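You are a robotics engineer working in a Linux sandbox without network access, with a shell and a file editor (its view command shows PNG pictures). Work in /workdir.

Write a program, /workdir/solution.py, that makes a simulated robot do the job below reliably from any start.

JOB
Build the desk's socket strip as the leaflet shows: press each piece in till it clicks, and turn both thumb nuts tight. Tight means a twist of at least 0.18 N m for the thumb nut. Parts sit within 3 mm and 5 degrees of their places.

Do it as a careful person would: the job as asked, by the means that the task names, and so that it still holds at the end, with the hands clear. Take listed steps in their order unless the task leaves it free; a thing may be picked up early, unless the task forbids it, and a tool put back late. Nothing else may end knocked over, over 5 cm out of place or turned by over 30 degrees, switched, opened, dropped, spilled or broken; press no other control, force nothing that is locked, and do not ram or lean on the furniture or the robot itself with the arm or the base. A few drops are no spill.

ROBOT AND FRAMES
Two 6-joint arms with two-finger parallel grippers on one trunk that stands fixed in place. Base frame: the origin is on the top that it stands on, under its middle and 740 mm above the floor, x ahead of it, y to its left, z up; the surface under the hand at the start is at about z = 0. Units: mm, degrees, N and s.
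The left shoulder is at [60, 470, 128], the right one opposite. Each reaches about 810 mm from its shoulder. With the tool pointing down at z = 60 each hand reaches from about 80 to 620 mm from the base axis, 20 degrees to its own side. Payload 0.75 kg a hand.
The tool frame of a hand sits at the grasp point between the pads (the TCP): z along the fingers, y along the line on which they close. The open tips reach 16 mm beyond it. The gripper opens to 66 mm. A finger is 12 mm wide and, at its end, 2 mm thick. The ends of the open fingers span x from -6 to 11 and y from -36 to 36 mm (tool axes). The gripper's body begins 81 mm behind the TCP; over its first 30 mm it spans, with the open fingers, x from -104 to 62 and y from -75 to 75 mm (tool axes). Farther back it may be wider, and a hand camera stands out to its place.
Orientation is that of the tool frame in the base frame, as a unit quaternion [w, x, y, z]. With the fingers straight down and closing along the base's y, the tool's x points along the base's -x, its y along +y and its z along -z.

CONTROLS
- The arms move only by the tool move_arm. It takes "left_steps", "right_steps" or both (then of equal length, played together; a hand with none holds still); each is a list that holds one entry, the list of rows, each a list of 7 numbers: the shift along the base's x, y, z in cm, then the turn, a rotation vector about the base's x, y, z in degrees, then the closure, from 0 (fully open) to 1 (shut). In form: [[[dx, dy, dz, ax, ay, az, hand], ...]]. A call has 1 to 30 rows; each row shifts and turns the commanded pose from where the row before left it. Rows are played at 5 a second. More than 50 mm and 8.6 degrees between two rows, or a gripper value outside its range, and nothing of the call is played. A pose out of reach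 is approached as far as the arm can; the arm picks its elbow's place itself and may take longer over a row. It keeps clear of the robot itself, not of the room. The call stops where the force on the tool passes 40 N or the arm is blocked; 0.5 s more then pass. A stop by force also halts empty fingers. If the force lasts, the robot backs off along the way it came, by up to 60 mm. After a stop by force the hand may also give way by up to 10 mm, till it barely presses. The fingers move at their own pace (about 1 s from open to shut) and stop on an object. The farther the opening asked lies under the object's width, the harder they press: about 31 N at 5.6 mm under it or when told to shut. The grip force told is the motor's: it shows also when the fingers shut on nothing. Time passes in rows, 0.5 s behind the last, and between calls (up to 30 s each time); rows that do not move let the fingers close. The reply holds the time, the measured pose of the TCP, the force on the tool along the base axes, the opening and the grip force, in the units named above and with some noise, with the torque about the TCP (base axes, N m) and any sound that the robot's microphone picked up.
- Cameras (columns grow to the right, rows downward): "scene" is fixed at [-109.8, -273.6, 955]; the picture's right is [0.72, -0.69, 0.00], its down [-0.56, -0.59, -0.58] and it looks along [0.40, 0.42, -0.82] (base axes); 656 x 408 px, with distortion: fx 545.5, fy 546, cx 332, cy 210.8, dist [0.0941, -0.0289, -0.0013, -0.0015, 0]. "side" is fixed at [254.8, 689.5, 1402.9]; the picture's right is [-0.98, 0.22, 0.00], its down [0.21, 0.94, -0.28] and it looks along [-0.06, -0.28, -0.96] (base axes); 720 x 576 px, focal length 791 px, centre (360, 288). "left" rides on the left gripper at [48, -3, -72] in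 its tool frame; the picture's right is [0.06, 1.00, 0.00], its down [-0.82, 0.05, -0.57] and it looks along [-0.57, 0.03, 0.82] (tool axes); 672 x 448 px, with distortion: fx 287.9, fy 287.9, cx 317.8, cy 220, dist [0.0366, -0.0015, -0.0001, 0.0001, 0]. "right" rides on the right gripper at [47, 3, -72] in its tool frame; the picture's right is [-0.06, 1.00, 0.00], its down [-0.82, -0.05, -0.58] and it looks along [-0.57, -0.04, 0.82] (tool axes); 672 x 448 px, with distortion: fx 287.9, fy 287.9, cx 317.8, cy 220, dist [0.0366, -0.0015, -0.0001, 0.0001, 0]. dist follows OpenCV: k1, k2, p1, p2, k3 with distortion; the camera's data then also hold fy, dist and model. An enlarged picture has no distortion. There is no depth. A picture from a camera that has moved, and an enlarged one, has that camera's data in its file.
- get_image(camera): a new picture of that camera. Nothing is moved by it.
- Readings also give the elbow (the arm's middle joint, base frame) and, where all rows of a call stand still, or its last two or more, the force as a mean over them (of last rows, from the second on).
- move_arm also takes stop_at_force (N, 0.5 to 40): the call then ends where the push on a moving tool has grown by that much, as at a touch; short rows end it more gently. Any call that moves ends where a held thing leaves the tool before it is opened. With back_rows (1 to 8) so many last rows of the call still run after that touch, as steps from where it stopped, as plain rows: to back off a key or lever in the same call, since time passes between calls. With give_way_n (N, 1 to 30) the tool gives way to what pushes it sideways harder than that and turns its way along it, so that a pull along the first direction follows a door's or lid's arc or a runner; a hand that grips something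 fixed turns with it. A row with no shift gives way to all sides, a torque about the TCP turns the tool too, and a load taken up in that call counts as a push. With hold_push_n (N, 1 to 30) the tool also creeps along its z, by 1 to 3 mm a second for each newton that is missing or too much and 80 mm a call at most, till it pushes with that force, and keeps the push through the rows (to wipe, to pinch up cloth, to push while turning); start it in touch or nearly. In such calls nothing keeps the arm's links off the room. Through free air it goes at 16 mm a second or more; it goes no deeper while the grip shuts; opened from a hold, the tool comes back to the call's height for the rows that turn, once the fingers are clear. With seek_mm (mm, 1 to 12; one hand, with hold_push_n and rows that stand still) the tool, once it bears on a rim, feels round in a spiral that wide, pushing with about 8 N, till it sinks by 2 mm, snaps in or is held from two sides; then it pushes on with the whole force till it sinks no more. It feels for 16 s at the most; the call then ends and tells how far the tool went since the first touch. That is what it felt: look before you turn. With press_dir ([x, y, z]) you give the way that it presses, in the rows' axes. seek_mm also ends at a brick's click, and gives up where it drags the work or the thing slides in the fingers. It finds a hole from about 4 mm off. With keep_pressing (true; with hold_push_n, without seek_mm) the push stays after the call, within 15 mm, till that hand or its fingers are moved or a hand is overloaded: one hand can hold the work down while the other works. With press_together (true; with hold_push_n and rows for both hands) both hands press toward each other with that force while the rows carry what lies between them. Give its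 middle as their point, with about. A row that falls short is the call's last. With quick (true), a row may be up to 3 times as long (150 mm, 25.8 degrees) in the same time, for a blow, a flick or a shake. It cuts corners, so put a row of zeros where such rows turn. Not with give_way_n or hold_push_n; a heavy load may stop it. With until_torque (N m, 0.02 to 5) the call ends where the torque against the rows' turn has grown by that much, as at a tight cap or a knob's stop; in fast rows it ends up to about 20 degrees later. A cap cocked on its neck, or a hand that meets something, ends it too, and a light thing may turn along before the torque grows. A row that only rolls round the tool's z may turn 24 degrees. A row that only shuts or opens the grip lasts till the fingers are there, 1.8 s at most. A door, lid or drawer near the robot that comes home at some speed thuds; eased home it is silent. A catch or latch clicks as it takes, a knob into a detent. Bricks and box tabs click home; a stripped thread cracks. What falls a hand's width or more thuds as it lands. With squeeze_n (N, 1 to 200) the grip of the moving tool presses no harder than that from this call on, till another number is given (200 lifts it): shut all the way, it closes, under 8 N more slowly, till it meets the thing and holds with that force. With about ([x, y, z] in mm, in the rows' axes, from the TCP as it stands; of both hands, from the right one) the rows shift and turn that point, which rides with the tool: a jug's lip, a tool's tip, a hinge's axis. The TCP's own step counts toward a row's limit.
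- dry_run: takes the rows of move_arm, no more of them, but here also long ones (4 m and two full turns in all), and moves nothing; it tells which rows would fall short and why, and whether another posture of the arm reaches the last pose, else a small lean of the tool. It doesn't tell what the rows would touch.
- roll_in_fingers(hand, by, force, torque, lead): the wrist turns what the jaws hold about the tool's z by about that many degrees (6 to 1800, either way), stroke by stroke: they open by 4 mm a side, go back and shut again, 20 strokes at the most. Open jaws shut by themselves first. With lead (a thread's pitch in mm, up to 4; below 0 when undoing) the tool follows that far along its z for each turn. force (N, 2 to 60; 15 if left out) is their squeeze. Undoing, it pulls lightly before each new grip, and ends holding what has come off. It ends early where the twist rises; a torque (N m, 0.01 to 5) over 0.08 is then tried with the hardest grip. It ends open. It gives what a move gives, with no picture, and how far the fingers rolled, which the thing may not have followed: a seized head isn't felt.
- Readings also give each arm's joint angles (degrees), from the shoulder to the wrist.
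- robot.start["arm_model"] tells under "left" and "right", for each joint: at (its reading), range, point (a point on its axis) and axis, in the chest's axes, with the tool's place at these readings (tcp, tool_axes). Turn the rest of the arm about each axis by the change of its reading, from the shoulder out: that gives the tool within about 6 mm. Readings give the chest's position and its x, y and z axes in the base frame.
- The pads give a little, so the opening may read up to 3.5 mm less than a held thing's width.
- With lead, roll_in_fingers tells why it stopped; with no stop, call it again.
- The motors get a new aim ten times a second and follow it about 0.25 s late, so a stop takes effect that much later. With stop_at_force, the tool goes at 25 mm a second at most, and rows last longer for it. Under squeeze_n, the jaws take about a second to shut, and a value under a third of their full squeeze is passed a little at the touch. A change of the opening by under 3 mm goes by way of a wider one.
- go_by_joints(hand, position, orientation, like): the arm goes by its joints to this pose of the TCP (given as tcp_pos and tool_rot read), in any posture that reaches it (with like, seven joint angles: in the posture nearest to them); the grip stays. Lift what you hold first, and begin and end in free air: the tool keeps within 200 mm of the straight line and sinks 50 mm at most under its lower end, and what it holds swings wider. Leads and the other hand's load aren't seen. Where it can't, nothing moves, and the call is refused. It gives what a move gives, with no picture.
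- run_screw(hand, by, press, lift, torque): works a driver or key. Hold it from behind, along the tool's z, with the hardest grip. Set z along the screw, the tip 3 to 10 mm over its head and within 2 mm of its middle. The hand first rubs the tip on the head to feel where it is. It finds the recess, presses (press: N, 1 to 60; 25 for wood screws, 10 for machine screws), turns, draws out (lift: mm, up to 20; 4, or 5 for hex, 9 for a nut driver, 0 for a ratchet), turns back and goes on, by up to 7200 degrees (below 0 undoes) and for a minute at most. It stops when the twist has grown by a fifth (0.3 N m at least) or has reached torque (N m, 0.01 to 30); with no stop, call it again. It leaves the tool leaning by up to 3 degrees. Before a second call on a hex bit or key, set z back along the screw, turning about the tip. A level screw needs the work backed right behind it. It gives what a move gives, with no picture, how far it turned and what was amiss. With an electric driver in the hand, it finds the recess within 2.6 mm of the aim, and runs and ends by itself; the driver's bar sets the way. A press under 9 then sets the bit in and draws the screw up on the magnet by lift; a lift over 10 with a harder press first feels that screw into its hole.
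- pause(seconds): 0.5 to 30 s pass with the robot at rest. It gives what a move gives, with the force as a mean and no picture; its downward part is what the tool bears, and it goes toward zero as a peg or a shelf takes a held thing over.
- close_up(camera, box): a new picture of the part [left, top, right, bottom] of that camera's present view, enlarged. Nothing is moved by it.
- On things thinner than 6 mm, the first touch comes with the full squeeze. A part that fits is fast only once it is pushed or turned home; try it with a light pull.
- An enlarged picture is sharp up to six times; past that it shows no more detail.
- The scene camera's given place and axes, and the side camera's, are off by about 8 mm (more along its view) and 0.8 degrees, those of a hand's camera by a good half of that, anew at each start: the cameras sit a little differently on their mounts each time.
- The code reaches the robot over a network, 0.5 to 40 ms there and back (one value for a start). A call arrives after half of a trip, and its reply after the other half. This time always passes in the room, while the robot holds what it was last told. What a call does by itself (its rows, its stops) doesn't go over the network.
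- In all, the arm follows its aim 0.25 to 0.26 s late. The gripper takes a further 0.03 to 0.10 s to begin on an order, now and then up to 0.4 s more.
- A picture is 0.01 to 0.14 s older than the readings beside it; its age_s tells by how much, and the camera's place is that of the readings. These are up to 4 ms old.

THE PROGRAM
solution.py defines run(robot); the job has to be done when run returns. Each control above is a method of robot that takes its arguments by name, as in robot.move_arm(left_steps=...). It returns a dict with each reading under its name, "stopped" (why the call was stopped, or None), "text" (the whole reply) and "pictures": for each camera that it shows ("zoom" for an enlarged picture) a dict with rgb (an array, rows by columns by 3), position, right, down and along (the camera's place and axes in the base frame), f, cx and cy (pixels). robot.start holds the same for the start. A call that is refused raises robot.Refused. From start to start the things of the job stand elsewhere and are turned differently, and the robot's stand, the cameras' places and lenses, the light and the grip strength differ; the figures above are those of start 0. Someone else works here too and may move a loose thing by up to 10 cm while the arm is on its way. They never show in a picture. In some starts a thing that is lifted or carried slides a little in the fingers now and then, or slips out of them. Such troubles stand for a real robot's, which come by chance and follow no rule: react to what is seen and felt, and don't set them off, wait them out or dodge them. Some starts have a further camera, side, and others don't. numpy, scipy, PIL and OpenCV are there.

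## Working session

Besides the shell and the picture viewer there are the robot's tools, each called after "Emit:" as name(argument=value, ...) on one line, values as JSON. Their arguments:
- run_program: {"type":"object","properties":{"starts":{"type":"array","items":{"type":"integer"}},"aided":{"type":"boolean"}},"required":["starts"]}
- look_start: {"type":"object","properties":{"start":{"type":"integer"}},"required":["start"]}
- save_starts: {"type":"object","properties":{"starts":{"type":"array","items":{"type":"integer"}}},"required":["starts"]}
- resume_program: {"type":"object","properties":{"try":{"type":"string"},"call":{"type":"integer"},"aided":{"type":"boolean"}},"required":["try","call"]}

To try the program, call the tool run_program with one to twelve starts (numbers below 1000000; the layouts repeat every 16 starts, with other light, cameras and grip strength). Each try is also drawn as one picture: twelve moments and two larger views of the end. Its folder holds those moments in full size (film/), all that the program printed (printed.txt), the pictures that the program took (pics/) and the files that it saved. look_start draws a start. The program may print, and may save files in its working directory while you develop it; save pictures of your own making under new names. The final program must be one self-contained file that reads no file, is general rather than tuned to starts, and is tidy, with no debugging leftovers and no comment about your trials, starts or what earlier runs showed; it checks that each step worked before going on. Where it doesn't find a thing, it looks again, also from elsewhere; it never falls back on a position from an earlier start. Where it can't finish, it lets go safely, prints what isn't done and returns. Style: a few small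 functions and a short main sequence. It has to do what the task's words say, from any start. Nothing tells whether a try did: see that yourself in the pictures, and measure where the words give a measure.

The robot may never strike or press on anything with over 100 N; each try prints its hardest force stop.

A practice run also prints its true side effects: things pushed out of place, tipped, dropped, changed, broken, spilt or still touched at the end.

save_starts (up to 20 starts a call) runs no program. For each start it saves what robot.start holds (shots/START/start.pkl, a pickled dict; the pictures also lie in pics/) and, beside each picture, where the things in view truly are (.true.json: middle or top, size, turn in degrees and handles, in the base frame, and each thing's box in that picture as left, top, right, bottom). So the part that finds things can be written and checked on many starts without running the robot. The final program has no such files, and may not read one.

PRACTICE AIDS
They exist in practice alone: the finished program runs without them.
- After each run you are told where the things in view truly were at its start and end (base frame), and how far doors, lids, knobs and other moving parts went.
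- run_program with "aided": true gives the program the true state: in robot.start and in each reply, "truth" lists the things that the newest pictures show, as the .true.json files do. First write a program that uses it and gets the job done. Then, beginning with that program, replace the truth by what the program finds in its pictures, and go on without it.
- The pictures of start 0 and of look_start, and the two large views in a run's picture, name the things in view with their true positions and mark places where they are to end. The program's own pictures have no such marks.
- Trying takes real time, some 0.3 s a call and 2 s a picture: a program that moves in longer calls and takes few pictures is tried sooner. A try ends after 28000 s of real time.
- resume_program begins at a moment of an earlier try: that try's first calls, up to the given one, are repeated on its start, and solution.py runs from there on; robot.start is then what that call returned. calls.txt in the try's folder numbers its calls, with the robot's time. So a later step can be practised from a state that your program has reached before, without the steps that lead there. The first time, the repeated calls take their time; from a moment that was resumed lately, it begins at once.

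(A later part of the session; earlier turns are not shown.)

```bash
cd /workdir; cat src/c_vis.py src/d_arm.py
```

```text
# ---------------------------------------------------------------- fitting shapes to a picture

class View:
    """An undistorted picture, the camera's pose, and the (shape, pose) pairs that may hide things."""

    def __init__(self, picture, camera, blockers=()):
        self.camera, self.blockers = camera, blockers
        self.focal, self.centre = picture["f"], np.array([picture["cx"], picture["cy"]]) - 0.5
        self.size = np.array(picture["rgb"].shape[1::-1])
        logs = np.log(cv2.GaussianBlur(picture["rgb"].astype(np.float32), (0, 0), 0.7) + 8)
        self.tone = cv2.transform(logs, np.float32([[1 / 3, 1 / 3, 1 / 3], [1, -1, 0], [0.5, 0.5, -1]]))

    def project(self, points):
        local = (points - self.camera[:3, 3]) @ self.camera[:3, :3]
        return local[..., :2] / np.maximum(local[..., 2:], 1) * self.focal + self.centre

    def pixel(self, points):
        """How many mm a pixel spans at these points."""
        return np.maximum((points - self.camera[:3, 3]) @ self.camera[:3, 2], 1) / self.focal

    def onto(self, points, z):
        """Where the rays through these points meet the level z, as x and y."""
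        eye = self.camera[:3, 3]
        return eye[:2] + (points - eye)[:, :2] * (eye[2] - z) / np.maximum(eye[2] - points[:, 2:], 10)

    def read(self, pixels):
        pixels = np.atleast_2d(pixels[..., 0]).astype(np.float32), np.atleast_2d(pixels[..., 1]).astype(np.float32)
        return cv2.remap(self.tone, *pixels, cv2.INTER_LINEAR, borderMode=cv2.BORDER_REPLICATE)

    def sees(self, points):
        pixels, eye = self.project(points), self.camera[:3, 3]
        seen = ((pixels > 4) & (pixels < self.size - 5)).all(1)
        for shape, at in self.blockers:
            rays, middle = unit(points - eye), at[:3, 3] - eye
            near = seen & (middle @ middle - (rays @ middle) ** 2 < shape.radius ** 2)
            if near.any():
                seen[near] = ~shape.hides(apply(inv(at), points[near]), apply(inv(at), eye)[0])
        return seen

    def motion(self, points, about):
        """How the points' pixels move with each number of a step of the thing at `about`."""
        slopes = (self.project(points) - self.centre) / self.focal
        axes = self.camera[:3, :3].T
        shifts = (axes[:2] - slopes[..., None] * axes[2]) / self.pixel(points)[:, None, None]
        return np.concatenate([shifts, np.radians(np.cross((points - about[:3, 3])[:, None], shifts))], 2)


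def likeness(tone, colour):
    """From 0 to 1, how well tones relative to the table's suit a colour."""
    low, high = np.float32(COLOURS[colour]).T
    softness = np.float32([0.15, 0.012, 0.02]) + np.float32([0, 0.1, 0.1]) * np.minimum(abs(low), abs(high))
    outside = np.maximum(np.maximum(low - tone, tone - high), 0) / softness
    return np.exp(-0.5 * np.einsum("...i,...i", outside, outside))


def edges_seen(view, shape, at):
    """The visible edge points of a shape and their directions, both in its own frame, and their share."""
    eye = apply(inv(at), view.camera[:3, 3])[0]
    edges = shape.edges
    first, second = (((eye - edges[:, :3]) * edges[:, k:k + 3]).sum(1) > 0 for k in (6, 9))
    edges = edges[np.where(edges[:, 12] > 0, first != second, first | second)]
    outward = unit(np.cross(edges[:, 3:6], eye - edges[:, :3]))
    outward *= np.sign((outward * (edges[:, 6:9] + edges[:, 9:12])).sum(1))[:, None]
    points = edges[:, :3] + outward * edges[:, 12:]
    seen = view.sees(apply(at, points))
    share = seen.mean()
    seen[seen] = ~shape.hides(points[seen], eye)
    return points[seen], edges[seen, 3:6], share


def skin_seen(view, shape, at):
    skin = shape.skin[view.sees(apply(at, shape.skin[:, :3]))]
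    skin = skin[~shape.hides(skin[:, :3], apply(inv(at), view.camera[:3, 3])[0])]
    return view.project(apply(at, skin[:, :3])), skin[:, 3].astype(int)


def edge_normals(view, points, directions, at):
    pixels = view.project(apply(at, points))
    along = unit(view.project(apply(at, points + 0.1 * directions)) - pixels)
    return pixels, np.c_[-along[:, 1], along[:, 0]]


def edge_maps(tone):
    """For eight directions across an edge, how much each pixel stands out as lying on such an edge."""
    dx, dy = cv2.Sobel(tone, -1, 1, 0, scale=1 / 8), cv2.Sobel(tone, -1, 0, 1, scale=1 / 8)
    xx, xy, yy = (np.einsum("ijk,ijk->ij", a, b) for a, b in ((dx, dx), (dx, dy), (dy, dy)))
    total = xx + yy + 1e-9
    strength = total / (total + 0.035 ** 2)
    maps = []
    for angle in np.arange(8) * np.pi / 8:
        c, s = np.float32([np.cos(angle), np.sin(angle)])
        edge = strength * ((c * c * xx + 2 * c * s * xy + s * s * yy) / total) ** 4
        maps.append(cv2.GaussianBlur(edge, (0, 0), 0.8) - 0.7 * cv2.GaussianBlur(edge, (0, 0), 3.5))
    return maps


def sweep(view, shape, guesses, doubt, cell):
    """Slides each guess across the picture. Gives (merit, guess, best place for it), best first."""
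    drawn = [(at, *edges_seen(view, shape, at)[:2]) for at in guesses]
    drawn = [(at, points, *edge_normals(view, points, ways, at)) for at, points, ways in drawn if len(points) > 9]
    if not drawn:
        return []
    middle = apply(drawn[0][0], drawn[0][1].mean(0))
    scale = min(1.0, view.pixel(middle)[0] / cell)
    motion = view.motion(middle, drawn[0][0])[0]
    reach = int(np.clip(2.5 * scale * np.linalg.eigvalsh(motion @ doubt @ motion.T)[-1] ** 0.5, 3, 45))
    tone = cv2.resize(view.tone, None, fx=scale, fy=scale, interpolation=cv2.INTER_AREA)
    tone = cv2.copyMakeBorder(tone, *[reach + 8] * 4, cv2.BORDER_REPLICATE)
    covered = np.concatenate([item[2] for item in drawn]) * scale
    corner, end = covered.min(0).astype(int), covered.max(0).astype(int) + 2 * reach + 17
    tone = tone[corner[1]:end[1], corner[0]:end[0]]
    used = np.unique(shape.skin[:, 3]).astype(int)
    maps = np.array(edge_maps(tone) + [likeness(tone, list(COLOURS)[index]) for index in used])
    windows = np.lib.stride_tricks.sliding_window_view(maps, (2 * reach + 1,) * 2, (1, 2))

    def total(pixels, layers, most):
        every = len(pixels) // most + 1
        spots = np.rint((pixels[::every] + 0.5) * scale + 7.5 - corner).astype(int)
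        spots = spots.clip(0, np.array(windows.shape[2:0:-1]) - 1)
        return windows[layers[::every], spots[:, 1], spots[:, 0]].sum(0) / max(len(spots), 1)

    results = []
    for at, points, pixels, normals in drawn:
        merit = total(pixels, np.rint(np.arctan2(normals[:, 1], normals[:, 0]) * 8 / np.pi).astype(int) % 8, 250)
        spots, colours = skin_seen(view, shape, at)
        merit = merit * (len(points) / len(drawn[0][1])) ** 0.5 + 0.2 * total(spots, 8 + used.searchsorted(colours), 40)
        anchor, moved = points.mean(0), at
        aim = view.project(apply(at, anchor))[0] + (np.array(cv2.minMaxLoc(merit)[3]) - reach) / scale
        for _ in range(2):
            motion = view.motion(apply(moved, anchor), moved)[0]
            miss = aim - view.project(apply(moved, anchor))[0]
            moved = nudge(moved, doubt @ motion.T @ np.linalg.solve(motion @ doubt @ motion.T, miss))
        results.append((merit.max(), at, moved))
    return sorted(results, key=lambda result: -result[0])


def crossings(view, pixels, normals, reach):
    """Sharp steps of tone across each edge point: how far off they lie, and how clear they are."""
    across = pixels[:, None] + np.arange(-reach - 5, reach + 6)[:, None] * normals[:, None]
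    along = normals[:, None, ::-1] * [1.5, -1.5]
    profile = view.read(across) + view.read(across + along) + view.read(across - along)
    slope = norm(profile[:, 2:] - profile[:, :-2], axis=2) / 6
    before, peak, after = slope[:, 3:-5], slope[:, 4:-4], slope[:, 5:-3]
    sharp = np.maximum(peak - 0.8 * np.minimum(slope[:, :-8], slope[:, 8:]), 0)
    offsets = np.arange(-reach, reach + 1) + 0.5 * (before - after) / np.minimum(before - 2 * peak + after, -1e-9)
    return offsets, np.where((peak >= before) & (peak > after), sharp / (sharp + 0.015), 0) ** 2


class Fit:
    """A shape drawn onto the edges of a picture, starting at `start`, for a prior (guess, doubt)."""

    def __init__(self, view, shape, guess, doubt, start, cell):
        self.guess, self.doubt, self.pose = guess, doubt, start
        self.score, self.colour, self.merit = 0, 0, -np.inf
        for coarseness in (1, 0.7, 0.45, 0.3, 0.15, 0, 0):
            if coarseness in (1, 0.3):
                points, directions, self.share = edges_seen(view, shape, self.pose)
            if len(points) < 10:
                return
            pixels, normals = edge_normals(view, points, directions, self.pose)
            pixel = view.pixel(apply(self.pose, points))
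            width = np.maximum(0.8, np.maximum(0.2, 1.3 * coarseness * np.maximum(cell, pixel)) / pixel)
            offsets, clear = crossings(view, pixels, normals, min(30, int(2.5 * width.max()) + 1))
            motion = np.einsum("ni,nij->nj", normals, view.motion(apply(self.pose, points), self.pose))
            step, strain = np.zeros(6), inv(doubt) @ step_to(self.pose, guess)
            for _ in range(3):
                votes = clear * np.exp(-0.5 * ((offsets - (motion @ step)[:, None]) / width[:, None]) ** 2)
                pull = motion / ((votes.sum(1) + 0.1) * width ** 2 * (1 + len(points) / 100))[:, None]
                self.weight = pull.T @ (motion * votes.sum(1)[:, None])
                step = np.linalg.solve(self.weight + inv(doubt), pull.T @ (votes * offsets).sum(1) - strain)
            self.pose = nudge(self.pose, step)
        spots, colours = skin_seen(view, shape, self.pose)
        tones = view.read(spots)[0] if len(spots) else np.zeros((1, 3))
        suits = [likeness(tones[colours == k], list(COLOURS)[k]) for k in set(colours)]
        self.colour, self.light = np.concatenate(suits).mean() if suits else 1, np.percentile(tones[:, 0], 80)
        self.score = np.minimum(1.4 * votes.max(1), 1).mean()
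        step = step_to(self.pose, guess)
        self.merit = (self.score + 0.4 * self.colour - 0.65) * len(points) ** 0.5 - np.log1p(step @ inv(doubt) @ step / 10)


def locate(view, shape, guesses, doubt, tries=3):
    """The best fit of a shape near any of the guesses, or None if the view shows none of them."""
    cell = min(3.0, shape.radius / 22)
    starts = []
    for _, guess, moved in sweep(view, shape, guesses, doubt, cell):
        if len(starts) < tries and all(abs(apply(moved, shape.corners) - apply(other, shape.corners)).max() > 3 * cell
                                       for _, other in starts):
            starts.append((guess, moved))
    fits = [Fit(view, shape, guess, doubt, moved, cell) for guess, moved in starts]
    best = max(fits, key=lambda fit: fit.merit, default=None)
    if best and shape.repeats and doubt[0, 0] + doubt[1, 1] > 100:
        fits += [Fit(view, shape, best.guess, doubt, best.pose @ shift(x), cell) for x in (-shape.repeats, shape.repeats)]
    return max(fits, key=lambda fit: fit.merit, default=None)


# ---------------------------------------------------------------- the arms

class Trouble(Exception):
    """A step did not go as planned."""


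class Arm:
    """One arm. `joints` are as the motors tell them; tool poses are the true ones, as far as known."""

    LIMITS = np.array([[-150, -80, 10, -165, 16, -168], [150, 78, 138, 165, 120, 168]])
    # What the readings may be off by: per joint, per joint and load, and from posture to posture.
    DOUBT = spread(1.5, 1.5, 1.5, 3, 3, 2, 0.01, 1, 2, 2, 2, 0.01, 1.2, 1.2, 1.2, 0.5, 0.5, 0.3)

    def __init__(self, robot, side):
        self.robot, self.side = robot, side
        model = robot.start["arm_model"][side]
        points = np.array([model["point"][1], model["point"][3], model["point"][5], model["tcp"]])
        self.shoulder = points[0] + robot.start["chest position"]
        self.links = norm(np.diff(points, axis=0), axis=1)
        self.errors, self.play = np.zeros(18), np.zeros(6)
        self.closure, self.held, self.grasp, self.width = 0.0, None, None, 0
        self.mount, self.table_tone = np.eye(4), None
        self.take(robot.start)
        self.last_look = self.joints
        self.lens = View(robot.start["pictures"][side], self.camera_in_tool(robot.start["pictures"][side]))

    def chain(self, joints):
        """The frames of the six joints; the last one is the tool's."""
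        frames = [pose(place=self.shoulder)]
        lengths = 0, 0, self.links[0], self.links[1], 0, self.links[2]
        for axis, length, angle in zip("zyyzyz", lengths, np.moveaxis(joints, -1, 0)):
            frames.append(frames[-1] @ shift(z=length) @ turn(axis, angle))
        return frames[1:]

    def solve(self, tool):
        """The joint angles for a tool pose, or for an array of them."""
        upper, fore, hand = self.links
        x, y, z = np.moveaxis(tool[..., :3, 3] - hand * tool[..., :3, 2] - self.shoulder, -1, 0)
        elbow = np.arccos(np.clip((x * x + y * y + z * z - upper ** 2 - fore ** 2) / (2 * upper * fore), -1, 1))
        lean = np.arctan2(np.hypot(x, y), z) - np.arctan2(fore * np.sin(elbow), upper + fore * np.cos(elbow))
        base = np.arctan2(y, x)
        rest = turn("y", -np.degrees(lean + elbow)) @ turn("z", -np.degrees(base)) @ tool
        wrist = (np.arctan2(rest[..., 1, 2], rest[..., 0, 2]), np.radians(tilt(rest)),
                 np.arctan2(rest[..., 2, 1], -rest[..., 2, 0]))
        return np.degrees(np.stack([base, lean, elbow, *wrist], -1))

    def effects(self, joints):
        """How each of the errors moves the tool in this posture."""
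        frames = np.array(self.chain(joints))
        axes, origins = frames[range(6), :3, [2, 1, 1, 2, 1, 2]], frames[:, :3, 3]
        moves = np.c_[np.radians(np.cross(axes, origins[5] - origins)), axes].T
        loads = np.cross(axes, apply(frames[5], [0, 0, -120]) - origins)[:, 2] / 300
        return np.c_[moves, moves * loads, np.eye(6)]

    def tool_at(self, joints):
        return nudge(self.chain(joints)[5], self.effects(joints) @ self.errors)

    def joints_for(self, tool):
        joints = self.solve(tool)
        for _ in range(3):
            joints = self.solve(nudge(tool, -self.effects(joints) @ self.errors))
        return joints

    @property
    def tool(self):
        return self.tool_at(self.joints)

    def take(self, reply):
        """Takes in the readings of a reply."""
        w, x, y, z = reply[self.side + "_tool_rot"]
        self.reading = pose(Rotation.from_quat([x, y, z, w]).as_matrix(), reply[self.side + "_tcp_pos"])
        self.joints, self.gap = self.solve(self.reading), reply[self.side + "_finger_gap"]
        if reply.get("stopped"):
            self.play = np.zeros(6)
        return reply

    def camera_in_tool(self, picture):
        axes = Rotation.from_matrix(np.c_[picture["right"], picture["down"], picture["along"]]).as_matrix()
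        return self.mount @ inv(self.reading) @ pose(axes, picture["position"])

    def photograph(self, points=None):
        """A picture enlarged on these points of the tool frame, and the camera's pose in that frame."""
        corner, size = np.zeros(2), self.lens.size
        if points is not None:
            pixels = self.lens.project(points).clip(0, size)
            size = size * np.clip((np.ptp(pixels, axis=0) / size).max(), 0.2, 1)
            corner = ((pixels.min(0) + pixels.max(0) - size) / 2).clip(0, self.lens.size - size)
        reply = self.robot.close_up(camera=self.side, box=[int(n) for n in (*corner, *(corner + size))])
        return reply["pictures"]["zoom"], self.camera_in_tool(reply["pictures"]["zoom"])

    def find_mount(self):
        """Works out from the open fingers in the picture where the camera really sits."""
        view = View(*self.photograph())
        guesses = [pose(place=view.camera[:3, 2] * depth) for depth in range(-15, 16, 3)]
        fit = locate(view, fingers(66), guesses, spread(6, 6, 6, 0.2, 0.2, 0.2))
        if fit and fit.score > 0.8:
            self.mount, self.lens.camera = inv(fit.pose), inv(fit.pose) @ self.lens.camera
        return bool(fit and fit.score > 0.8)

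    def send(self, steps, **options):
        rows = [[*(step[:3] / 10).tolist(), *step[3:].tolist(), self.closure] for step in steps]
        return self.take(self.robot.move_arm(**{self.side + "_steps": [rows]}, **options))

    def aim(self, joints):
        """The pose to ask for, so that the joints come to rest at these angles despite their friction."""
        out = 0.0028 * norm(self.chain(joints)[4][:2, 3] - self.shoulder[:2])
        return self.chain(joints + self.play * [0.15, out, 0.28, 0.28, 0.2, 0.15] - [0, out, 0, 0, 0, 0])[5]

    def follow(self, path, **options):
        """Moves through a list of postures, one a row. Raises Trouble if the arm is stopped."""
        steps, last, aim = [], self.joints, self.aim(self.joints)
        for joints in path:
            self.play = np.clip(self.play + (joints - last) / 0.02, -1, 1)
            last, before, aim = joints, aim, self.aim(joints)
            step = step_to(aim, before)
            pieces = int(max(norm(step[:3]) / 49, norm(step[3:]) / 8.5)) + 1
            steps += [step / pieces] * pieces
        steps.append(np.zeros(6))
        for first in range(0, len(steps), 30):
            reply = self.send(steps[first:first + 30], **options)
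            if reply["stopped"]:
                raise Trouble(f"the {self.side} arm was stopped: {reply['stopped']}")
        if "out of reach" in reply["text"] and norm(step_to(self.chain(last)[5], self.reading)) > 6:
            raise Trouble(f"the {self.side} arm fell short")

    def glide(self, *goals, pace=12, **options):
        """Moves the tool in straight lines, `pace` mm a row."""
        path, start = [], self.tool
        for goal in goals:
            step = step_to(goal, start)
            count = int(max(norm(step[:3]) / pace, norm(step[3:]) / 5)) + 1
            path += [self.joints_for(nudge(start, step * (k + 1) / count)) for k in range(count)]
            start = goal
        if (abs(np.diff([self.joints] + path, axis=0)) > 40).any():
            raise Trouble(f"the {self.side} wrist cannot follow")
        self.follow(path, **options)

    def grip(self, gap):
        self.closure = float(np.clip(1 - gap / 66, 0, 1))
        self.send([np.zeros(6)] * 2)

    def ease(self, tools):
        """How awkward tool poses are for this arm; infinite where it cannot take them."""
        joints = self.solve(tools) - self.errors[:6]
        margin = np.minimum(joints - self.LIMITS[0], self.LIMITS[1] - joints)
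        body = hand_balls(66)[:15]
        lowest = (tools[..., 2, :3] @ body[:, :3].T + tools[..., 2, 3:] - body[:, 3]).min(-1)
        cost = 3 * np.exp(-abs(margin) / 10).sum(-1) + ((180 - tilt(tools)) / 25) ** 2 + 6 * np.exp(-abs(lowest) / 8)
        return np.where((margin.min(-1) > 0) & (lowest > 4), cost, np.inf)
```

```bash
cd /workdir; cat src/e_scene.py src/f_plan.py
```

```text
# ---------------------------------------------------------------- where everything is

FLAT = spread(10, 10, 0.2, 0.1, 0.1, 4)  # the doubt about a thing newly seen on the table
STIRRED = spread(4, 4, 0, 0, 0, 3)  # how far a thing may have gone since it was last seen
TABLE = np.stack(np.meshgrid(np.arange(0, 720, 3.0), np.arange(-360, 660, 3.0)), -1)


def convincing(fit):
    return fit is not None and fit.score > 0.45 and fit.colour > 0.45 and fit.score + 0.4 * fit.colour > 0.8


@lru_cache(None)
def stencil(thing, angle):
    """Weights over the table's cells: for the thing's footprint, and against a band around it."""
    half = int(thing.shape.radius / 3) + 7
    inside = np.zeros((2 * half + 1,) * 2, np.uint8)
    for corners in thing.shape.pieces:
        outline = apply(turn("z", angle) @ thing.rests[0], corners)[:, :2] / 3 + half
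        cv2.fillConvexPoly(inside, cv2.convexHull(np.int32(outline.round())), 1)
    around = abs(cv2.distanceTransform(1 - inside, cv2.DIST_L2, 3) - 3.5) < 2
    return np.float32(inside / inside.sum() - 0.9 * around / around.sum())


def likely_places(view, thing):
    """Where the view has patches of the thing's colour and size: how good each is, its x and y, and its turn."""
    grid = level(TABLE.reshape(-1, 2), min(thing.lying(thing.rests[0])[2, 3] * 1.5, 20))
    pixels = view.project(grid).reshape(TABLE.shape)
    suits = likeness(view.read(pixels), thing.colour) * ((pixels > 0) & (pixels < view.size)).all(2)
    for shape, at in view.blockers:
        for corners in shape.pieces:
            outline = view.onto(apply(at, corners), grid[0, 2])
            cv2.fillConvexPoly(suits, cv2.convexHull(np.int32((outline - TABLE[0, 0]) / 3)), 0)
    angles = range(0, 180, 5 if thing.long else 180)
    responses = np.array([cv2.filter2D(suits, -1, stencil(thing, angle)) for angle in angles])
    steepness = unit(view.camera[:3, 3] - grid)[:, 2].reshape(suits.shape)
    best = responses.max(0) * np.clip((steepness - 0.5) / 0.4, 0, 1)
    for _ in range(3):
        _, value, _, (column, row) = cv2.minMaxLoc(best)
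        if value > 0.12:
            yield value, *TABLE[row, column], angles[responses[:, row, column].argmax()]
        cv2.circle(best, (column, row), min(int(thing.shape.radius / 3) + 2, 15), 0, -1)


class Scene:
    """The things and both arms' errors, kept together in one Kalman filter that the pictures feed."""

    def __init__(self, robot):
        self.arms = [Arm(robot, "left"), Arm(robot, "right")]
        self.active, self.done = None, []
        self.trough, self.block = Thing("trough", trough_shape(), "slate"), Thing("block", block_shape(), "wood")
        self.parts = job_parts()
        self.things = [self.block, self.trough] + self.parts
        self.fixtures = [(robot_shape(), np.eye(4))]
        self.unknown = [(unknown_room(), np.eye(4))]
        self.slots = {arm: slice(18 * k, 18 * k + 18) for k, arm in enumerate(self.arms)}
        self.slots.update({thing: slice(36 + 6 * k, 42 + 6 * k) for k, thing in enumerate(self.things)})
        self.doubt = np.zeros((36 + 6 * len(self.things),) * 2)
        for arm in self.arms:
            self.doubt[self.slots[arm], self.slots[arm]] = Arm.DOUBT

    def obstacles(self, *but):
        return self.fixtures + [(thing.shape, thing.pose) for thing in self.things
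                                if thing.pose is not None and thing not in but]

    def put(self, thing, at, doubt=FLAT):
        """Starts anew with where a thing is."""
        slot = self.slots[thing]
        self.doubt[slot], self.doubt[:, slot] = 0, 0
        self.doubt[slot, slot], thing.pose, thing.missing = doubt, at, False

    def settle(self, part, seat):
        """Makes a fitted part one with the trough."""
        self.trough.shape.add(part.shape, seat)
        part.seats[:] = [other for other in part.seats if norm((other - seat)[:2, 3]) > 5]
        part.pose, part.missing, part.fitted = None, False, True
        self.done.append((self.parts.index(part), seat))

    def snap(self, arm, points=None):
        """A view from the arm's camera, enlarged on the given points."""
        view = View(*arm.photograph(None if points is None else apply(inv(arm.tool), points)))
        view.arm, view.joints, view.in_tool = arm, arm.joints, view.camera
        view.riders = [(fingers(round(arm.gap) - 1), np.eye(4))]
        if arm.table_tone is None:
            self.face(view, None)
            grid = level(TABLE[::5, ::5].reshape(-1, 2), 0)
            arm.table_tone = np.median(view.read(view.project(grid[view.sees(grid)]))[0], axis=0)
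        view.tone -= arm.table_tone
        return view

    def face(self, view, thing):
        """Brings the view's camera up to date, and lists what may hide the thing from it."""
        arm = view.arm
        if arm.last_look is not view.joints:
            kept = np.ones(len(self.doubt))
            slack = np.arange(12, 18) + self.slots[arm].start
            kept[slack] = np.exp(-0.05 - norm(view.joints - arm.last_look) / 40)
            self.doubt *= np.outer(kept, kept)
            self.doubt[slack, slack] += (1 - kept[slack] ** 2) * np.diag(Arm.DOUBT)[12:]
            arm.errors[12:] *= kept[slack]
            arm.last_look = view.joints
        view.tool = arm.tool_at(view.joints)
        view.camera = view.tool @ view.in_tool
        view.blockers = self.obstacles(thing) + [(shape, view.tool @ at) for shape, at in view.riders]

    def relation(self, view, place, thing=None):
        """How the filter's numbers move a thing at this place, as the view's camera sees it."""
        carry = np.eye(6)
        carry[:3, 3:] = np.radians(np.cross(np.eye(3), place - view.tool[:3, 3])).T
        relation = np.zeros((6, len(self.doubt)))
        relation[:, self.slots[view.arm]] = -carry @ view.arm.effects(view.joints)
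        if thing:
            relation[:, self.slots[thing]] = np.eye(6)
        return relation

    def learn(self, view, thing, fit):
        """Takes in a fit. One that disagrees with the filter means that the thing has moved."""
        slot, relation = self.slots[thing], self.relation(view, thing.pose[:3, 3], thing)
        seen = step_to(fit.pose, thing.pose)
        evidence = (fit.weight + inv(fit.doubt)) @ seen
        for moved in (0.003, 1):
            self.doubt[slot, slot] += moved * STIRRED
            prior = relation @ self.doubt @ relation.T
            posterior = inv(fit.weight + inv(prior))
            if evidence @ (seen - posterior @ evidence) < 12:
                break
        gain = self.doubt @ relation.T @ inv(prior)
        change = gain @ posterior @ evidence
        self.doubt -= gain @ (prior - posterior) @ gain.T
        self.doubt = (self.doubt + self.doubt.T) / 2
        for each in self.arms:
            each.errors += change[self.slots[each]]
        for each in self.things:
            if each.pose is not None:
                each.pose = nudge(each.pose, change[self.slots[each]])

    def track(self, view, thing):
        """Looks for a thing where it was. Tells whether it is there, or None if the view cannot show it."""
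        self.face(view, thing)
        points, _, share = edges_seen(view, thing.shape, thing.pose)
        if (len(points) < 25 if thing.long else share < 0.6) or view.pixel(apply(thing.pose, points)).mean() > 1.8:
            return None
        relation = self.relation(view, thing.pose[:3, 3], thing)
        doubt = relation @ self.doubt @ relation.T + STIRRED
        span = min(2 * doubt[5, 5] ** 0.5, 12) * (thing.turns <= 2)
        angles = np.linspace(-span, span, 2 * int(span * thing.shape.radius / 300) + 1 + 2 * (span > 0))
        if thing.turns <= 2 and not thing.long:
            angles = np.r_[angles, 90, [180, 270] * (int(tilt(thing.pose)) in range(45, 135))]
        guesses = [nudge(thing.pose, [0, 0, 0, 0, 0, angle]) for angle in sorted(angles, key=abs)]
        fit = locate(view, thing.shape, guesses, doubt)
        if not convincing(fit):
            thing.missing = thing.missing or bool(share > 0.8)
            return False
        if norm(step_to(fit.guess, thing.pose)) > 45:
            self.put(thing, fit.guess)
        thing.missing = False
        thing.lights.append(fit.light)
        self.learn(view, thing, fit)
        return True

    def fits_near(self, view, thing, x, y, angle, tumbled):
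        """Fits of the thing, lying on the table near this place."""
        self.face(view, thing)
        relation = self.relation(view, np.array([x, y, 0]))
        doubt = relation @ self.doubt @ relation.T + spread(7, 7, 0.2, 0.1, 0.1, 5)
        for rest in thing.rests if tumbled else thing.rests[:1]:
            angles = np.arange(0, 360 / (1 if 45 < tilt(rest) < 135 else thing.turns), 7.5)
            if thing.long:
                angles = angle + np.arange(-4, 5, 2)
            fit = locate(view, thing.shape, shift(x, y) @ turn("z", angles) @ thing.lying(rest), doubt)
            if convincing(fit) and fit.share > 0.65:
                yield fit

    def find(self, thing, views, tumbled=False):
        """Looks all over the views for a thing. It counts as found if most of those that show the place agree."""
        places = []
        for view in views:
            self.face(view, thing)
            places += [(value, view, place) for value, *place in likely_places(view, thing)]
        tried, found = [], []
        for _, view, place in sorted(places, key=lambda item: -item[0]):
            if len(tried) < 10 and sum(norm(np.subtract(place, other)[:2]) < 30 for other in tried) < 2:
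                tried.append(place)
                found += [(fit, view) for fit in self.fits_near(view, thing, *place, tumbled)]
            if any(fit.score > 0.8 and fit.colour > 0.8 and fit.share > 0.9 for fit, _ in found):
                break
        for fit, view in sorted(found, key=lambda item: -item[0].merit)[:3]:
            self.put(thing, fit.guess)
            thing.lights = []
            views = sorted(views, key=lambda other: (other is not view, -edges_seen(other, thing.shape, thing.pose)[2]))
            votes = [self.track(other, thing) for other in views[:None if thing.long else 5]]
            if votes.count(True) > votes.count(False) or votes[0] and min(fit.score, fit.colour) > 0.8:
                thing.missing = False
                return True
        thing.pose, thing.missing = None, True
        return False


# ---------------------------------------------------------------- moving without touching anything

def room(scene, arm, tools, gap, ignoring=(), load=None):
    """For each tool pose, how far the hand, the forearm and the points `load` stay from everything else."""
    balls = hand_balls(round(gap))
    if load is not None:
        balls = np.r_[balls, level(load, 0)]
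    frames = arm.chain(arm.solve(tools))
    elbow, wrist = frames[2][:, None, :3, 3], frames[4][:, None, :3, 3]
    forearm = wrist + np.linspace(0.2, 1, 7)[:, None] * (elbow - wrist)
    points = np.concatenate([apply(tools, balls[:, :3]), forearm], 1)
    radii = np.r_[balls[:, 3], [32] * 7] + np.zeros(points.shape[:2])
    free = np.minimum(points[..., 2] - radii, 40)
    for shape, at in scene.obstacles(*ignoring) + scene.unknown:
        corners = apply(at, shape.corners)
        reach = radii[..., None] + 40
        near = ((points > corners.min(0) - reach) & (points < corners.max(0) + reach)).all(2)
        if near.any():
            free[near] = np.minimum(free[near], shape.distance(apply(inv(at), points[near])) - radii[near])
    jutting = [0, 6, 10, 13, 14]
    own = norm(points[:, jutting, None] - forearm[:, None], axis=3) - radii[:, jutting, None] - 25
    return np.minimum(free.min(1), own.min((1, 2)))


def load_points(part, grasp):
    """Points on a held part's edges, in the tool frame."""
    return apply(inv(grasp), np.r_[part.shape.corners, part.shape.edges[::4, :3]])


def raised(arm, tool, height, pull):
    """The posture with the tool lifted to a height, and drawn toward the shoulder as far as that needs."""
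    inward = unit((arm.shoulder - tool[:3, 3]) * [1, 1, 0])
    for extra in range(0, 200, 20):
        joints = arm.joints_for(pose(place=inward * (pull + extra) + UP * max(height - tool[2, 3], 0)) @ tool)
        if joints[2] > 12:
            break
    return np.clip(joints, arm.LIMITS[0] - 4, arm.LIMITS[1] + 4)


def sweep_through(arm, stops):
    """Postures, one a row, that ease from each stop to the next."""
    path = []
    for start, end in zip(stops, stops[1:]):
        step = step_to(arm.chain(end)[5], arm.chain(start)[5])
        count = 1.4 * max(norm(step[:3]) / 38, norm(step[3:]) / 7.5, abs(end - start).max() / 9)
        if count > 0.05:
            shares = (1 - np.cos(np.linspace(0, np.pi, int(count) + 3)[1:])) / 2
            path += list(start + shares[:, None] * (end - start))
    return np.array(path or stops[-1:])


def travel(scene, arm, goal):
    """Takes the tool to a pose in free air, on the lowest way that keeps clear of everything."""
    load = load_points(arm.held, arm.grasp) if arm.held else None
    start, end, best = arm.tool, arm.joints_for(goal), (-np.inf, None)
    for height, pull in [(0, 0)] + [(height, pull) for pull in (0, 80) for height in (90, 120, 160, 220, 300)]:
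        stops = [arm.joints, raised(arm, start, height, pull), raised(arm, goal, height, pull), end]
        path = sweep_through(arm, stops if height else stops[::3])
        checked = np.linspace(np.r_[[arm.joints], path[:-1]], path, 2, endpoint=False, axis=1).reshape(-1, 6)
        tools = np.array([arm.tool_at(joints) for joints in [*checked, end]])
        free = room(scene, arm, tools, arm.gap, [arm.held], load)
        need = [free[k] + 0.15 * norm(tools[:, :3, 3] - tools[k, :3, 3], axis=1) - 2 for k in (0, -1)]
        spare = (free - np.minimum(np.minimum(*need), 18)).min()
        best = max(best, (spare, path), key=lambda option: option[0])
        if spare >= 0:
            break
    if best[0] < -8:
        raise Trouble(f"there is no clear way for the {arm.side} hand")
    arm.follow(best[1])


def park(scene, arm):
    """Takes the arm out of the way, over to its own side."""
    goal = pose(place=arm.shoulder + [250, 0, 130]) @ turn("y", 180)
    if norm(goal[:3, 3] - arm.tool[:3, 3]) > 40:
        travel(scene, arm, goal)


def take_turn(scene, arm):
    scene.active = arm
    for other in scene.arms:
        if other is not arm:
            park(scene, other)


def view_from(scene, arm, target, eyes, wide=None):
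    """A whole picture of the target from the first of these places that the camera can get to, or None.

    If `wide` is given, the picture's long side is laid along that direction where possible.
    """
    ray = pose(place=arm.lens.camera[:3, 3]) @ turn("y", -18)
    for eye in eyes:
        x, y, z = unit(np.subtract(target, eye))
        aimed = pose(place=eye) @ turn("z", np.degrees(np.arctan2(y, x))) @ turn("y", np.degrees(np.arccos(z)))
        tools = aimed @ turn("z", np.arange(0, 360, 15)) @ inv(ray)
        cost = arm.ease(tools) + abs(arm.solve(tools) - arm.joints).max(1) / 40
        cost += 0 if wide is None else 12 * (1 - (tools[:, :3, 1] @ wide) ** 2)
        cost[room(scene, arm, tools, 66) < 20] = np.inf
        if np.isfinite(cost.min()):
            take_turn(scene, arm)
            travel(scene, arm, tools[cost.argmin()])
            return scene.snap(arm)
    return None
```

```bash
cd /workdir; cat src/g_look.py src/h_grasp.py src/i_work.py
```

```text
# ---------------------------------------------------------------- looking for things

def overview(scene, aside=0):
    """Pictures of the whole table from both hands."""
    views = []
    for arm, lanes in zip(scene.arms[::-1], ((-110,), (130, 420))):
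        spots = [(x, y + aside, (0, 1, 0)) for y in lanes for x in (310, 130, 520)[::1 if y < 300 else -1]]
        for x, y, wide in spots + [(300, lanes[0] + 115, (1, 0, 0))]:
            over = np.clip(x + aside, 190, 400), y if wide[1] else arm.shoulder[1] / 2
            eyes = [(over[0] + dx, over[1] + dy, z) for z in (420, 380, 340) for dx in (0, 40, -40) for dy in (0, 60, -60)]
            views.append(view_from(scene, arm, (x, y, 0), eyes, wide))
    return [view for view in views if view]


def take_stock(scene, views, tumbled=False):
    """Finds what is missing, the long and the brightly coloured things first."""
    order = "slate wood red green blue yellow grey white black orange".split()
    for thing in sorted(scene.things, key=lambda thing: (not thing.long, order.index(thing.colour))):
        if thing.missing and scene.find(thing, views, tumbled) and thing is scene.block:
            scene.fixtures.append((furniture_shape(), pose(place=thing.pose[:3, 3])))
    scene.unknown = []
    grey, white = scene.parts[1:3]
    if grey.pose is not None and white.pose is not None and np.median(grey.lights) > np.median(white.lights):
        for part, at, lights in ((grey, white.pose, white.lights), (white, grey.pose, grey.lights)):
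            scene.put(part, at)
            part.lights = lights


def nearest_first(scene, place):
    return sorted(scene.arms, key=lambda arm: norm(arm.shoulder - place) - 150 * (arm is scene.active))


def find_yellow_end(scene):
    """Turns the trough's frame so that its x points away from the yellow mark."""
    trough, mark = scene.trough, np.array([[x, -29.3, z] for x in range(-178, -154, 4) for z in (-2, 1, 4)])
    for away, height in ((110, 190), (150, 150), (80, 230)):
        ways = [np.eye(4), turn("z", 180)]
        for way in sorted(ways, key=lambda way: apply(trough.pose @ way, mark)[0, 0]):
            target = apply(trough.pose @ way, mark.mean(0))[0]
            eyes = apply(trough.pose @ way, [(x, -29 - away, height) for x in (-140, -100, -180, -40)])
            views = (view_from(scene, arm, target, eyes) for arm in nearest_first(scene, target))
            view = next(filter(None, views), None)
            if view and scene.track(view, trough):
                scene.face(view, trough)
                points = apply(trough.pose @ way, mark)
                if (likeness(view.read(view.project(points))[0], "yellow") * view.sees(points)).mean() > 0.35:
                    trough.pose = trough.pose @ way
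                    return
    raise Trouble("the trough's yellow mark was not seen")


# ---------------------------------------------------------------- choosing grasps

HOVER = shift(z=45)
RELAY = 14  # the cost of putting a part down and gripping it anew


def reach_cost(arm, tools):
    cost = np.full(tools.shape[:-2], np.inf)
    near = (tilt(tools) > 110) & (norm(tools[..., :3, 3] - arm.shoulder, axis=-1) < 820)
    cost[near] = arm.ease(tools[near]) + arm.ease(HOVER @ tools[near]) / 3
    return cost


def grip_cost(scene, arm, part, tools, gaps):
    """How awkward and how cramped it is to be at a part with these tool poses and openings."""
    cost, gaps = reach_cost(arm, tools), np.minimum(gaps, 66) + np.zeros(tools.shape[:-2])
    for gap in np.unique(gaps[np.isfinite(cost)]):
        chosen = np.isfinite(cost) & (gaps == gap)
        free = room(scene, arm, tools[chosen], gap, [part])
        cost[chosen] += np.where(free > 0.5, 6 * np.exp(-abs(free) / 3), np.inf)
    return cost


def seat_options(scene, arm, part, grasps, widths):
    """For each grasp, the cost of its best free seat, and that seat in the trough's frame."""
    seats = np.concatenate([seat @ part.twins for seat in part.seats])
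    tools = (scene.trough.pose @ seats)[:, None] @ grasps
    upright = 180 - tilt(tools[0]) <= part.lean + 1
    cost = np.full(tools.shape[:2], np.inf)
    cost[:, upright] = grip_cost(scene, arm, part, tools[:, upright], widths[upright] + 6)
    return cost.min(0), seats[cost.argmin(0)]


def stopovers(scene, part):
    """Free places and ways to put a part down, and what it would cost to go on from each."""
    grid = level(np.mgrid[120:480:30, -300:520:30].reshape(2, -1).T, 8)
    free = np.min([shape.distance(apply(inv(at), grid)) for shape, at in scene.obstacles(part)], axis=0)
    spots = []
    for index in np.argsort(-free):
        if free[index] > min(part.shape.radius, 40) + 12 and all(norm(grid[index] - spot) > 55 for spot in spots):
            spots.append(grid[index])
    poses = np.array([shift(x, y) @ turn("z", angle) @ part.lying(rest) for x, y, _ in spots
                      for rest in part.rests for angle in range(0, 360, 30)]).reshape(-1, 4, 4)
    onward = 60 + norm(poses[:, :3, 3] - scene.trough.pose[:3, 3], axis=1) / 20 + tilt(poses) / 6
    for arm in scene.arms:
        cost = seat_options(scene, arm, part, part.grasps, part.widths)[0] + 3 * part.ranks
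        for index in np.argsort(cost)[:min(np.isfinite(cost).sum(), 48)]:
            onward = np.minimum(onward, reach_cost(arm, poses @ part.grasps[index]) + cost[index])
    cramped = np.min([shape.distance(apply(inv(at), poses[:, :3, 3])) for shape, at in scene.obstacles(part)], axis=0)
    onward += 12 * np.exp(-(cramped - 30) / 25) + 4 * (abs(poses[:, 2, 2] - part.rests[0][2, 2]) > 0.5)
    best = np.argsort(onward)[:600]
    return poses[best], onward[best]


def stopover_option(scene, arm, part, grasp, width, poses, onward):
    """The cost of the best stopover for a grasp, and the part's pose there."""
    poses = (poses[:, None] @ part.twins[:1 if part.turns > 2 and tilt(grasp) > 175 else None]).reshape(-1, 4, 4)
    onward = np.repeat(onward, len(poses) // len(onward))
    best = np.argsort(reach_cost(arm, poses @ grasp) + onward)[:25]
    cost = grip_cost(scene, arm, part, poses[best] @ grasp, width + 14) + onward[best] + RELAY
    return cost.min(), poses[best[cost.argmin()]]


def choose_grasp(scene, part):
    """The arm, and the number of its grasp, that bring the part to its seat with the least trouble."""
    options, relays = [(np.inf, None, None)], []
    for arm in scene.arms:
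        cost = grip_cost(scene, arm, part, part.pose @ part.grasps, part.widths + 14) + 3 * part.ranks
        cost += 2 * (arm is not scene.active)
        able = np.argsort(cost)[:np.isfinite(cost).sum()]
        if len(able):
            onward = seat_options(scene, arm, part, part.grasps[able], part.widths[able])[0]
            options += [(total, arm, index) for total, index in zip(cost[able] + onward, able)]
            relays += [(cost[index], arm, index) for index in able[:12]]
    if min(option[0] for option in options) > RELAY + 14:
        places = stopovers(scene, part)
        options += [(cost + stopover_option(scene, arm, part, part.grasps[index], part.widths[index], *places)[0], arm, index)
                    for cost, arm, index in relays]
    _, arm, index = min(options, key=lambda option: option[0])
    if arm is None:
        raise Trouble(f"neither hand can get at the {part.name}")
    return arm, index


# ---------------------------------------------------------------- handling the parts

def around(thing, margin):
    return apply(thing.pose, thing.shape.corners + margin * unit(thing.shape.corners))


def sight(scene, arm, thing):
    """Takes a close look at a thing and brings its pose up to date."""
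    if not scene.track(scene.snap(arm, around(thing, 30)), thing):
        thing.missing = True
        raise Trouble(f"the {thing.name} is not where it was")


def is_off(miss, most):
    return norm(miss[:3]) > most or norm(miss[3:]) > 2 * most


def fetch(scene, part):
    """Picks a part up from the table."""
    arm, index = choose_grasp(scene, part)
    take_turn(scene, arm)
    for _ in range(3):
        arm.closure, planned = float(np.clip(1 - (part.widths[index] + 14) / 66, 0, 1)), part.pose
        travel(scene, arm, HOVER @ part.pose @ part.grasps[index])
        sight(scene, arm, part)
        if not is_off(step_to(part.pose, planned), 8):
            break
        return
    grasp = part.grasps[index]
    arm.glide(shift(z=25) @ part.pose @ grasp, shift(z=6) @ part.pose @ grasp)
    sight(scene, arm, part)
    arm.glide(part.pose @ grasp, pace=5)
    arm.grip(0)
    if abs(arm.gap + 1.5 - part.widths[index]) > 4:
        raise Trouble(f"the fingers did not close on the {part.name}")
    arm.held, arm.grasp, arm.width, part.pose = part, grasp, part.widths[index], None
    arm.glide(HOVER @ arm.tool)


def check_hold(scene, view):
    """Measures in the view how the part sits in the fingers."""
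    arm = view.arm
    scene.face(view, arm.held)
    axes = np.kron(np.eye(2), view.tool[:3, :3])
    slid = [view.tool @ pose(place=PAD) @ turn("y", angle) @ pose(place=-PAD) @ inv(arm.grasp) for angle in (0, -6, 6)]
    fit = locate(view, arm.held.shape, slid, axes @ spread(3, 0.6, 3, 1, 3, 1) @ axes.T)
    if not convincing(fit):
        raise Trouble(f"the {arm.held.name} does not sit in the fingers as it should")
    arm.grasp = inv(fit.pose) @ view.tool
    view.riders.append((arm.held.shape, inv(arm.grasp)))


def line_up(scene, arm, seat):
    """Brings the held part to just above the mouth of its seat."""
    part, trough = arm.held, scene.trough

    def above(height):
        return trough.pose @ shift(z=part.entry + height) @ seat @ arm.grasp

    travel(scene, arm, above(22))
    for height in (12, 3, 3):
        view = scene.snap(arm)
        check_hold(scene, view)
        if not scene.track(view, trough):
            trough.missing = True
            raise Trouble("the trough is not where it was")
        for _ in range(4):
            miss = step_to(above(height) @ inv(arm.grasp), arm.tool @ inv(arm.grasp))
            log('miss', miss)
            if norm(miss * [1, 1, 0.2, 0.3, 0.3, part.shape.radius / 57]) < (0.7 if height == 3 else 2.5):
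                break
            arm.glide(above(height), pace=4)


def press(arm, force, **options):
    reply = arm.send([np.zeros(6)] * 10, hold_push_n=force, press_dir=[0, 0, -1], **options)
    log(brief(reply))
    return reply


def let_go(scene, arm, at):
    part = arm.held
    arm.grip(arm.width + 8)
    arm.held = None
    scene.put(part, at, spread(2, 2, 0.2, 0.1, 0.1, 2))
    arm.glide(HOVER @ arm.tool)


def set_down(scene, arm, at):
    travel(scene, arm, shift(z=25) @ at @ arm.grasp)
    check_hold(scene, scene.snap(arm))
    arm.glide(shift(z=5) @ at @ arm.grasp, shift(z=-1.5) @ at @ arm.grasp, pace=6)
    let_go(scene, arm, at)


def deliver(scene, arm):
    """Takes the held part to its seat, or to a stopover if the grasp does not suit the seat."""
    part = arm.held
    (cost,), (seat,) = seat_options(scene, arm, part, arm.grasp[None], np.array([arm.width]))
    if cost > RELAY + 8:
        other_cost, at = stopover_option(scene, arm, part, arm.grasp, arm.width, *stopovers(scene, part))
        if other_cost < cost:
            return set_down(scene, arm, at)
    line_up(scene, arm, seat)
    install(scene, arm, seat)
```

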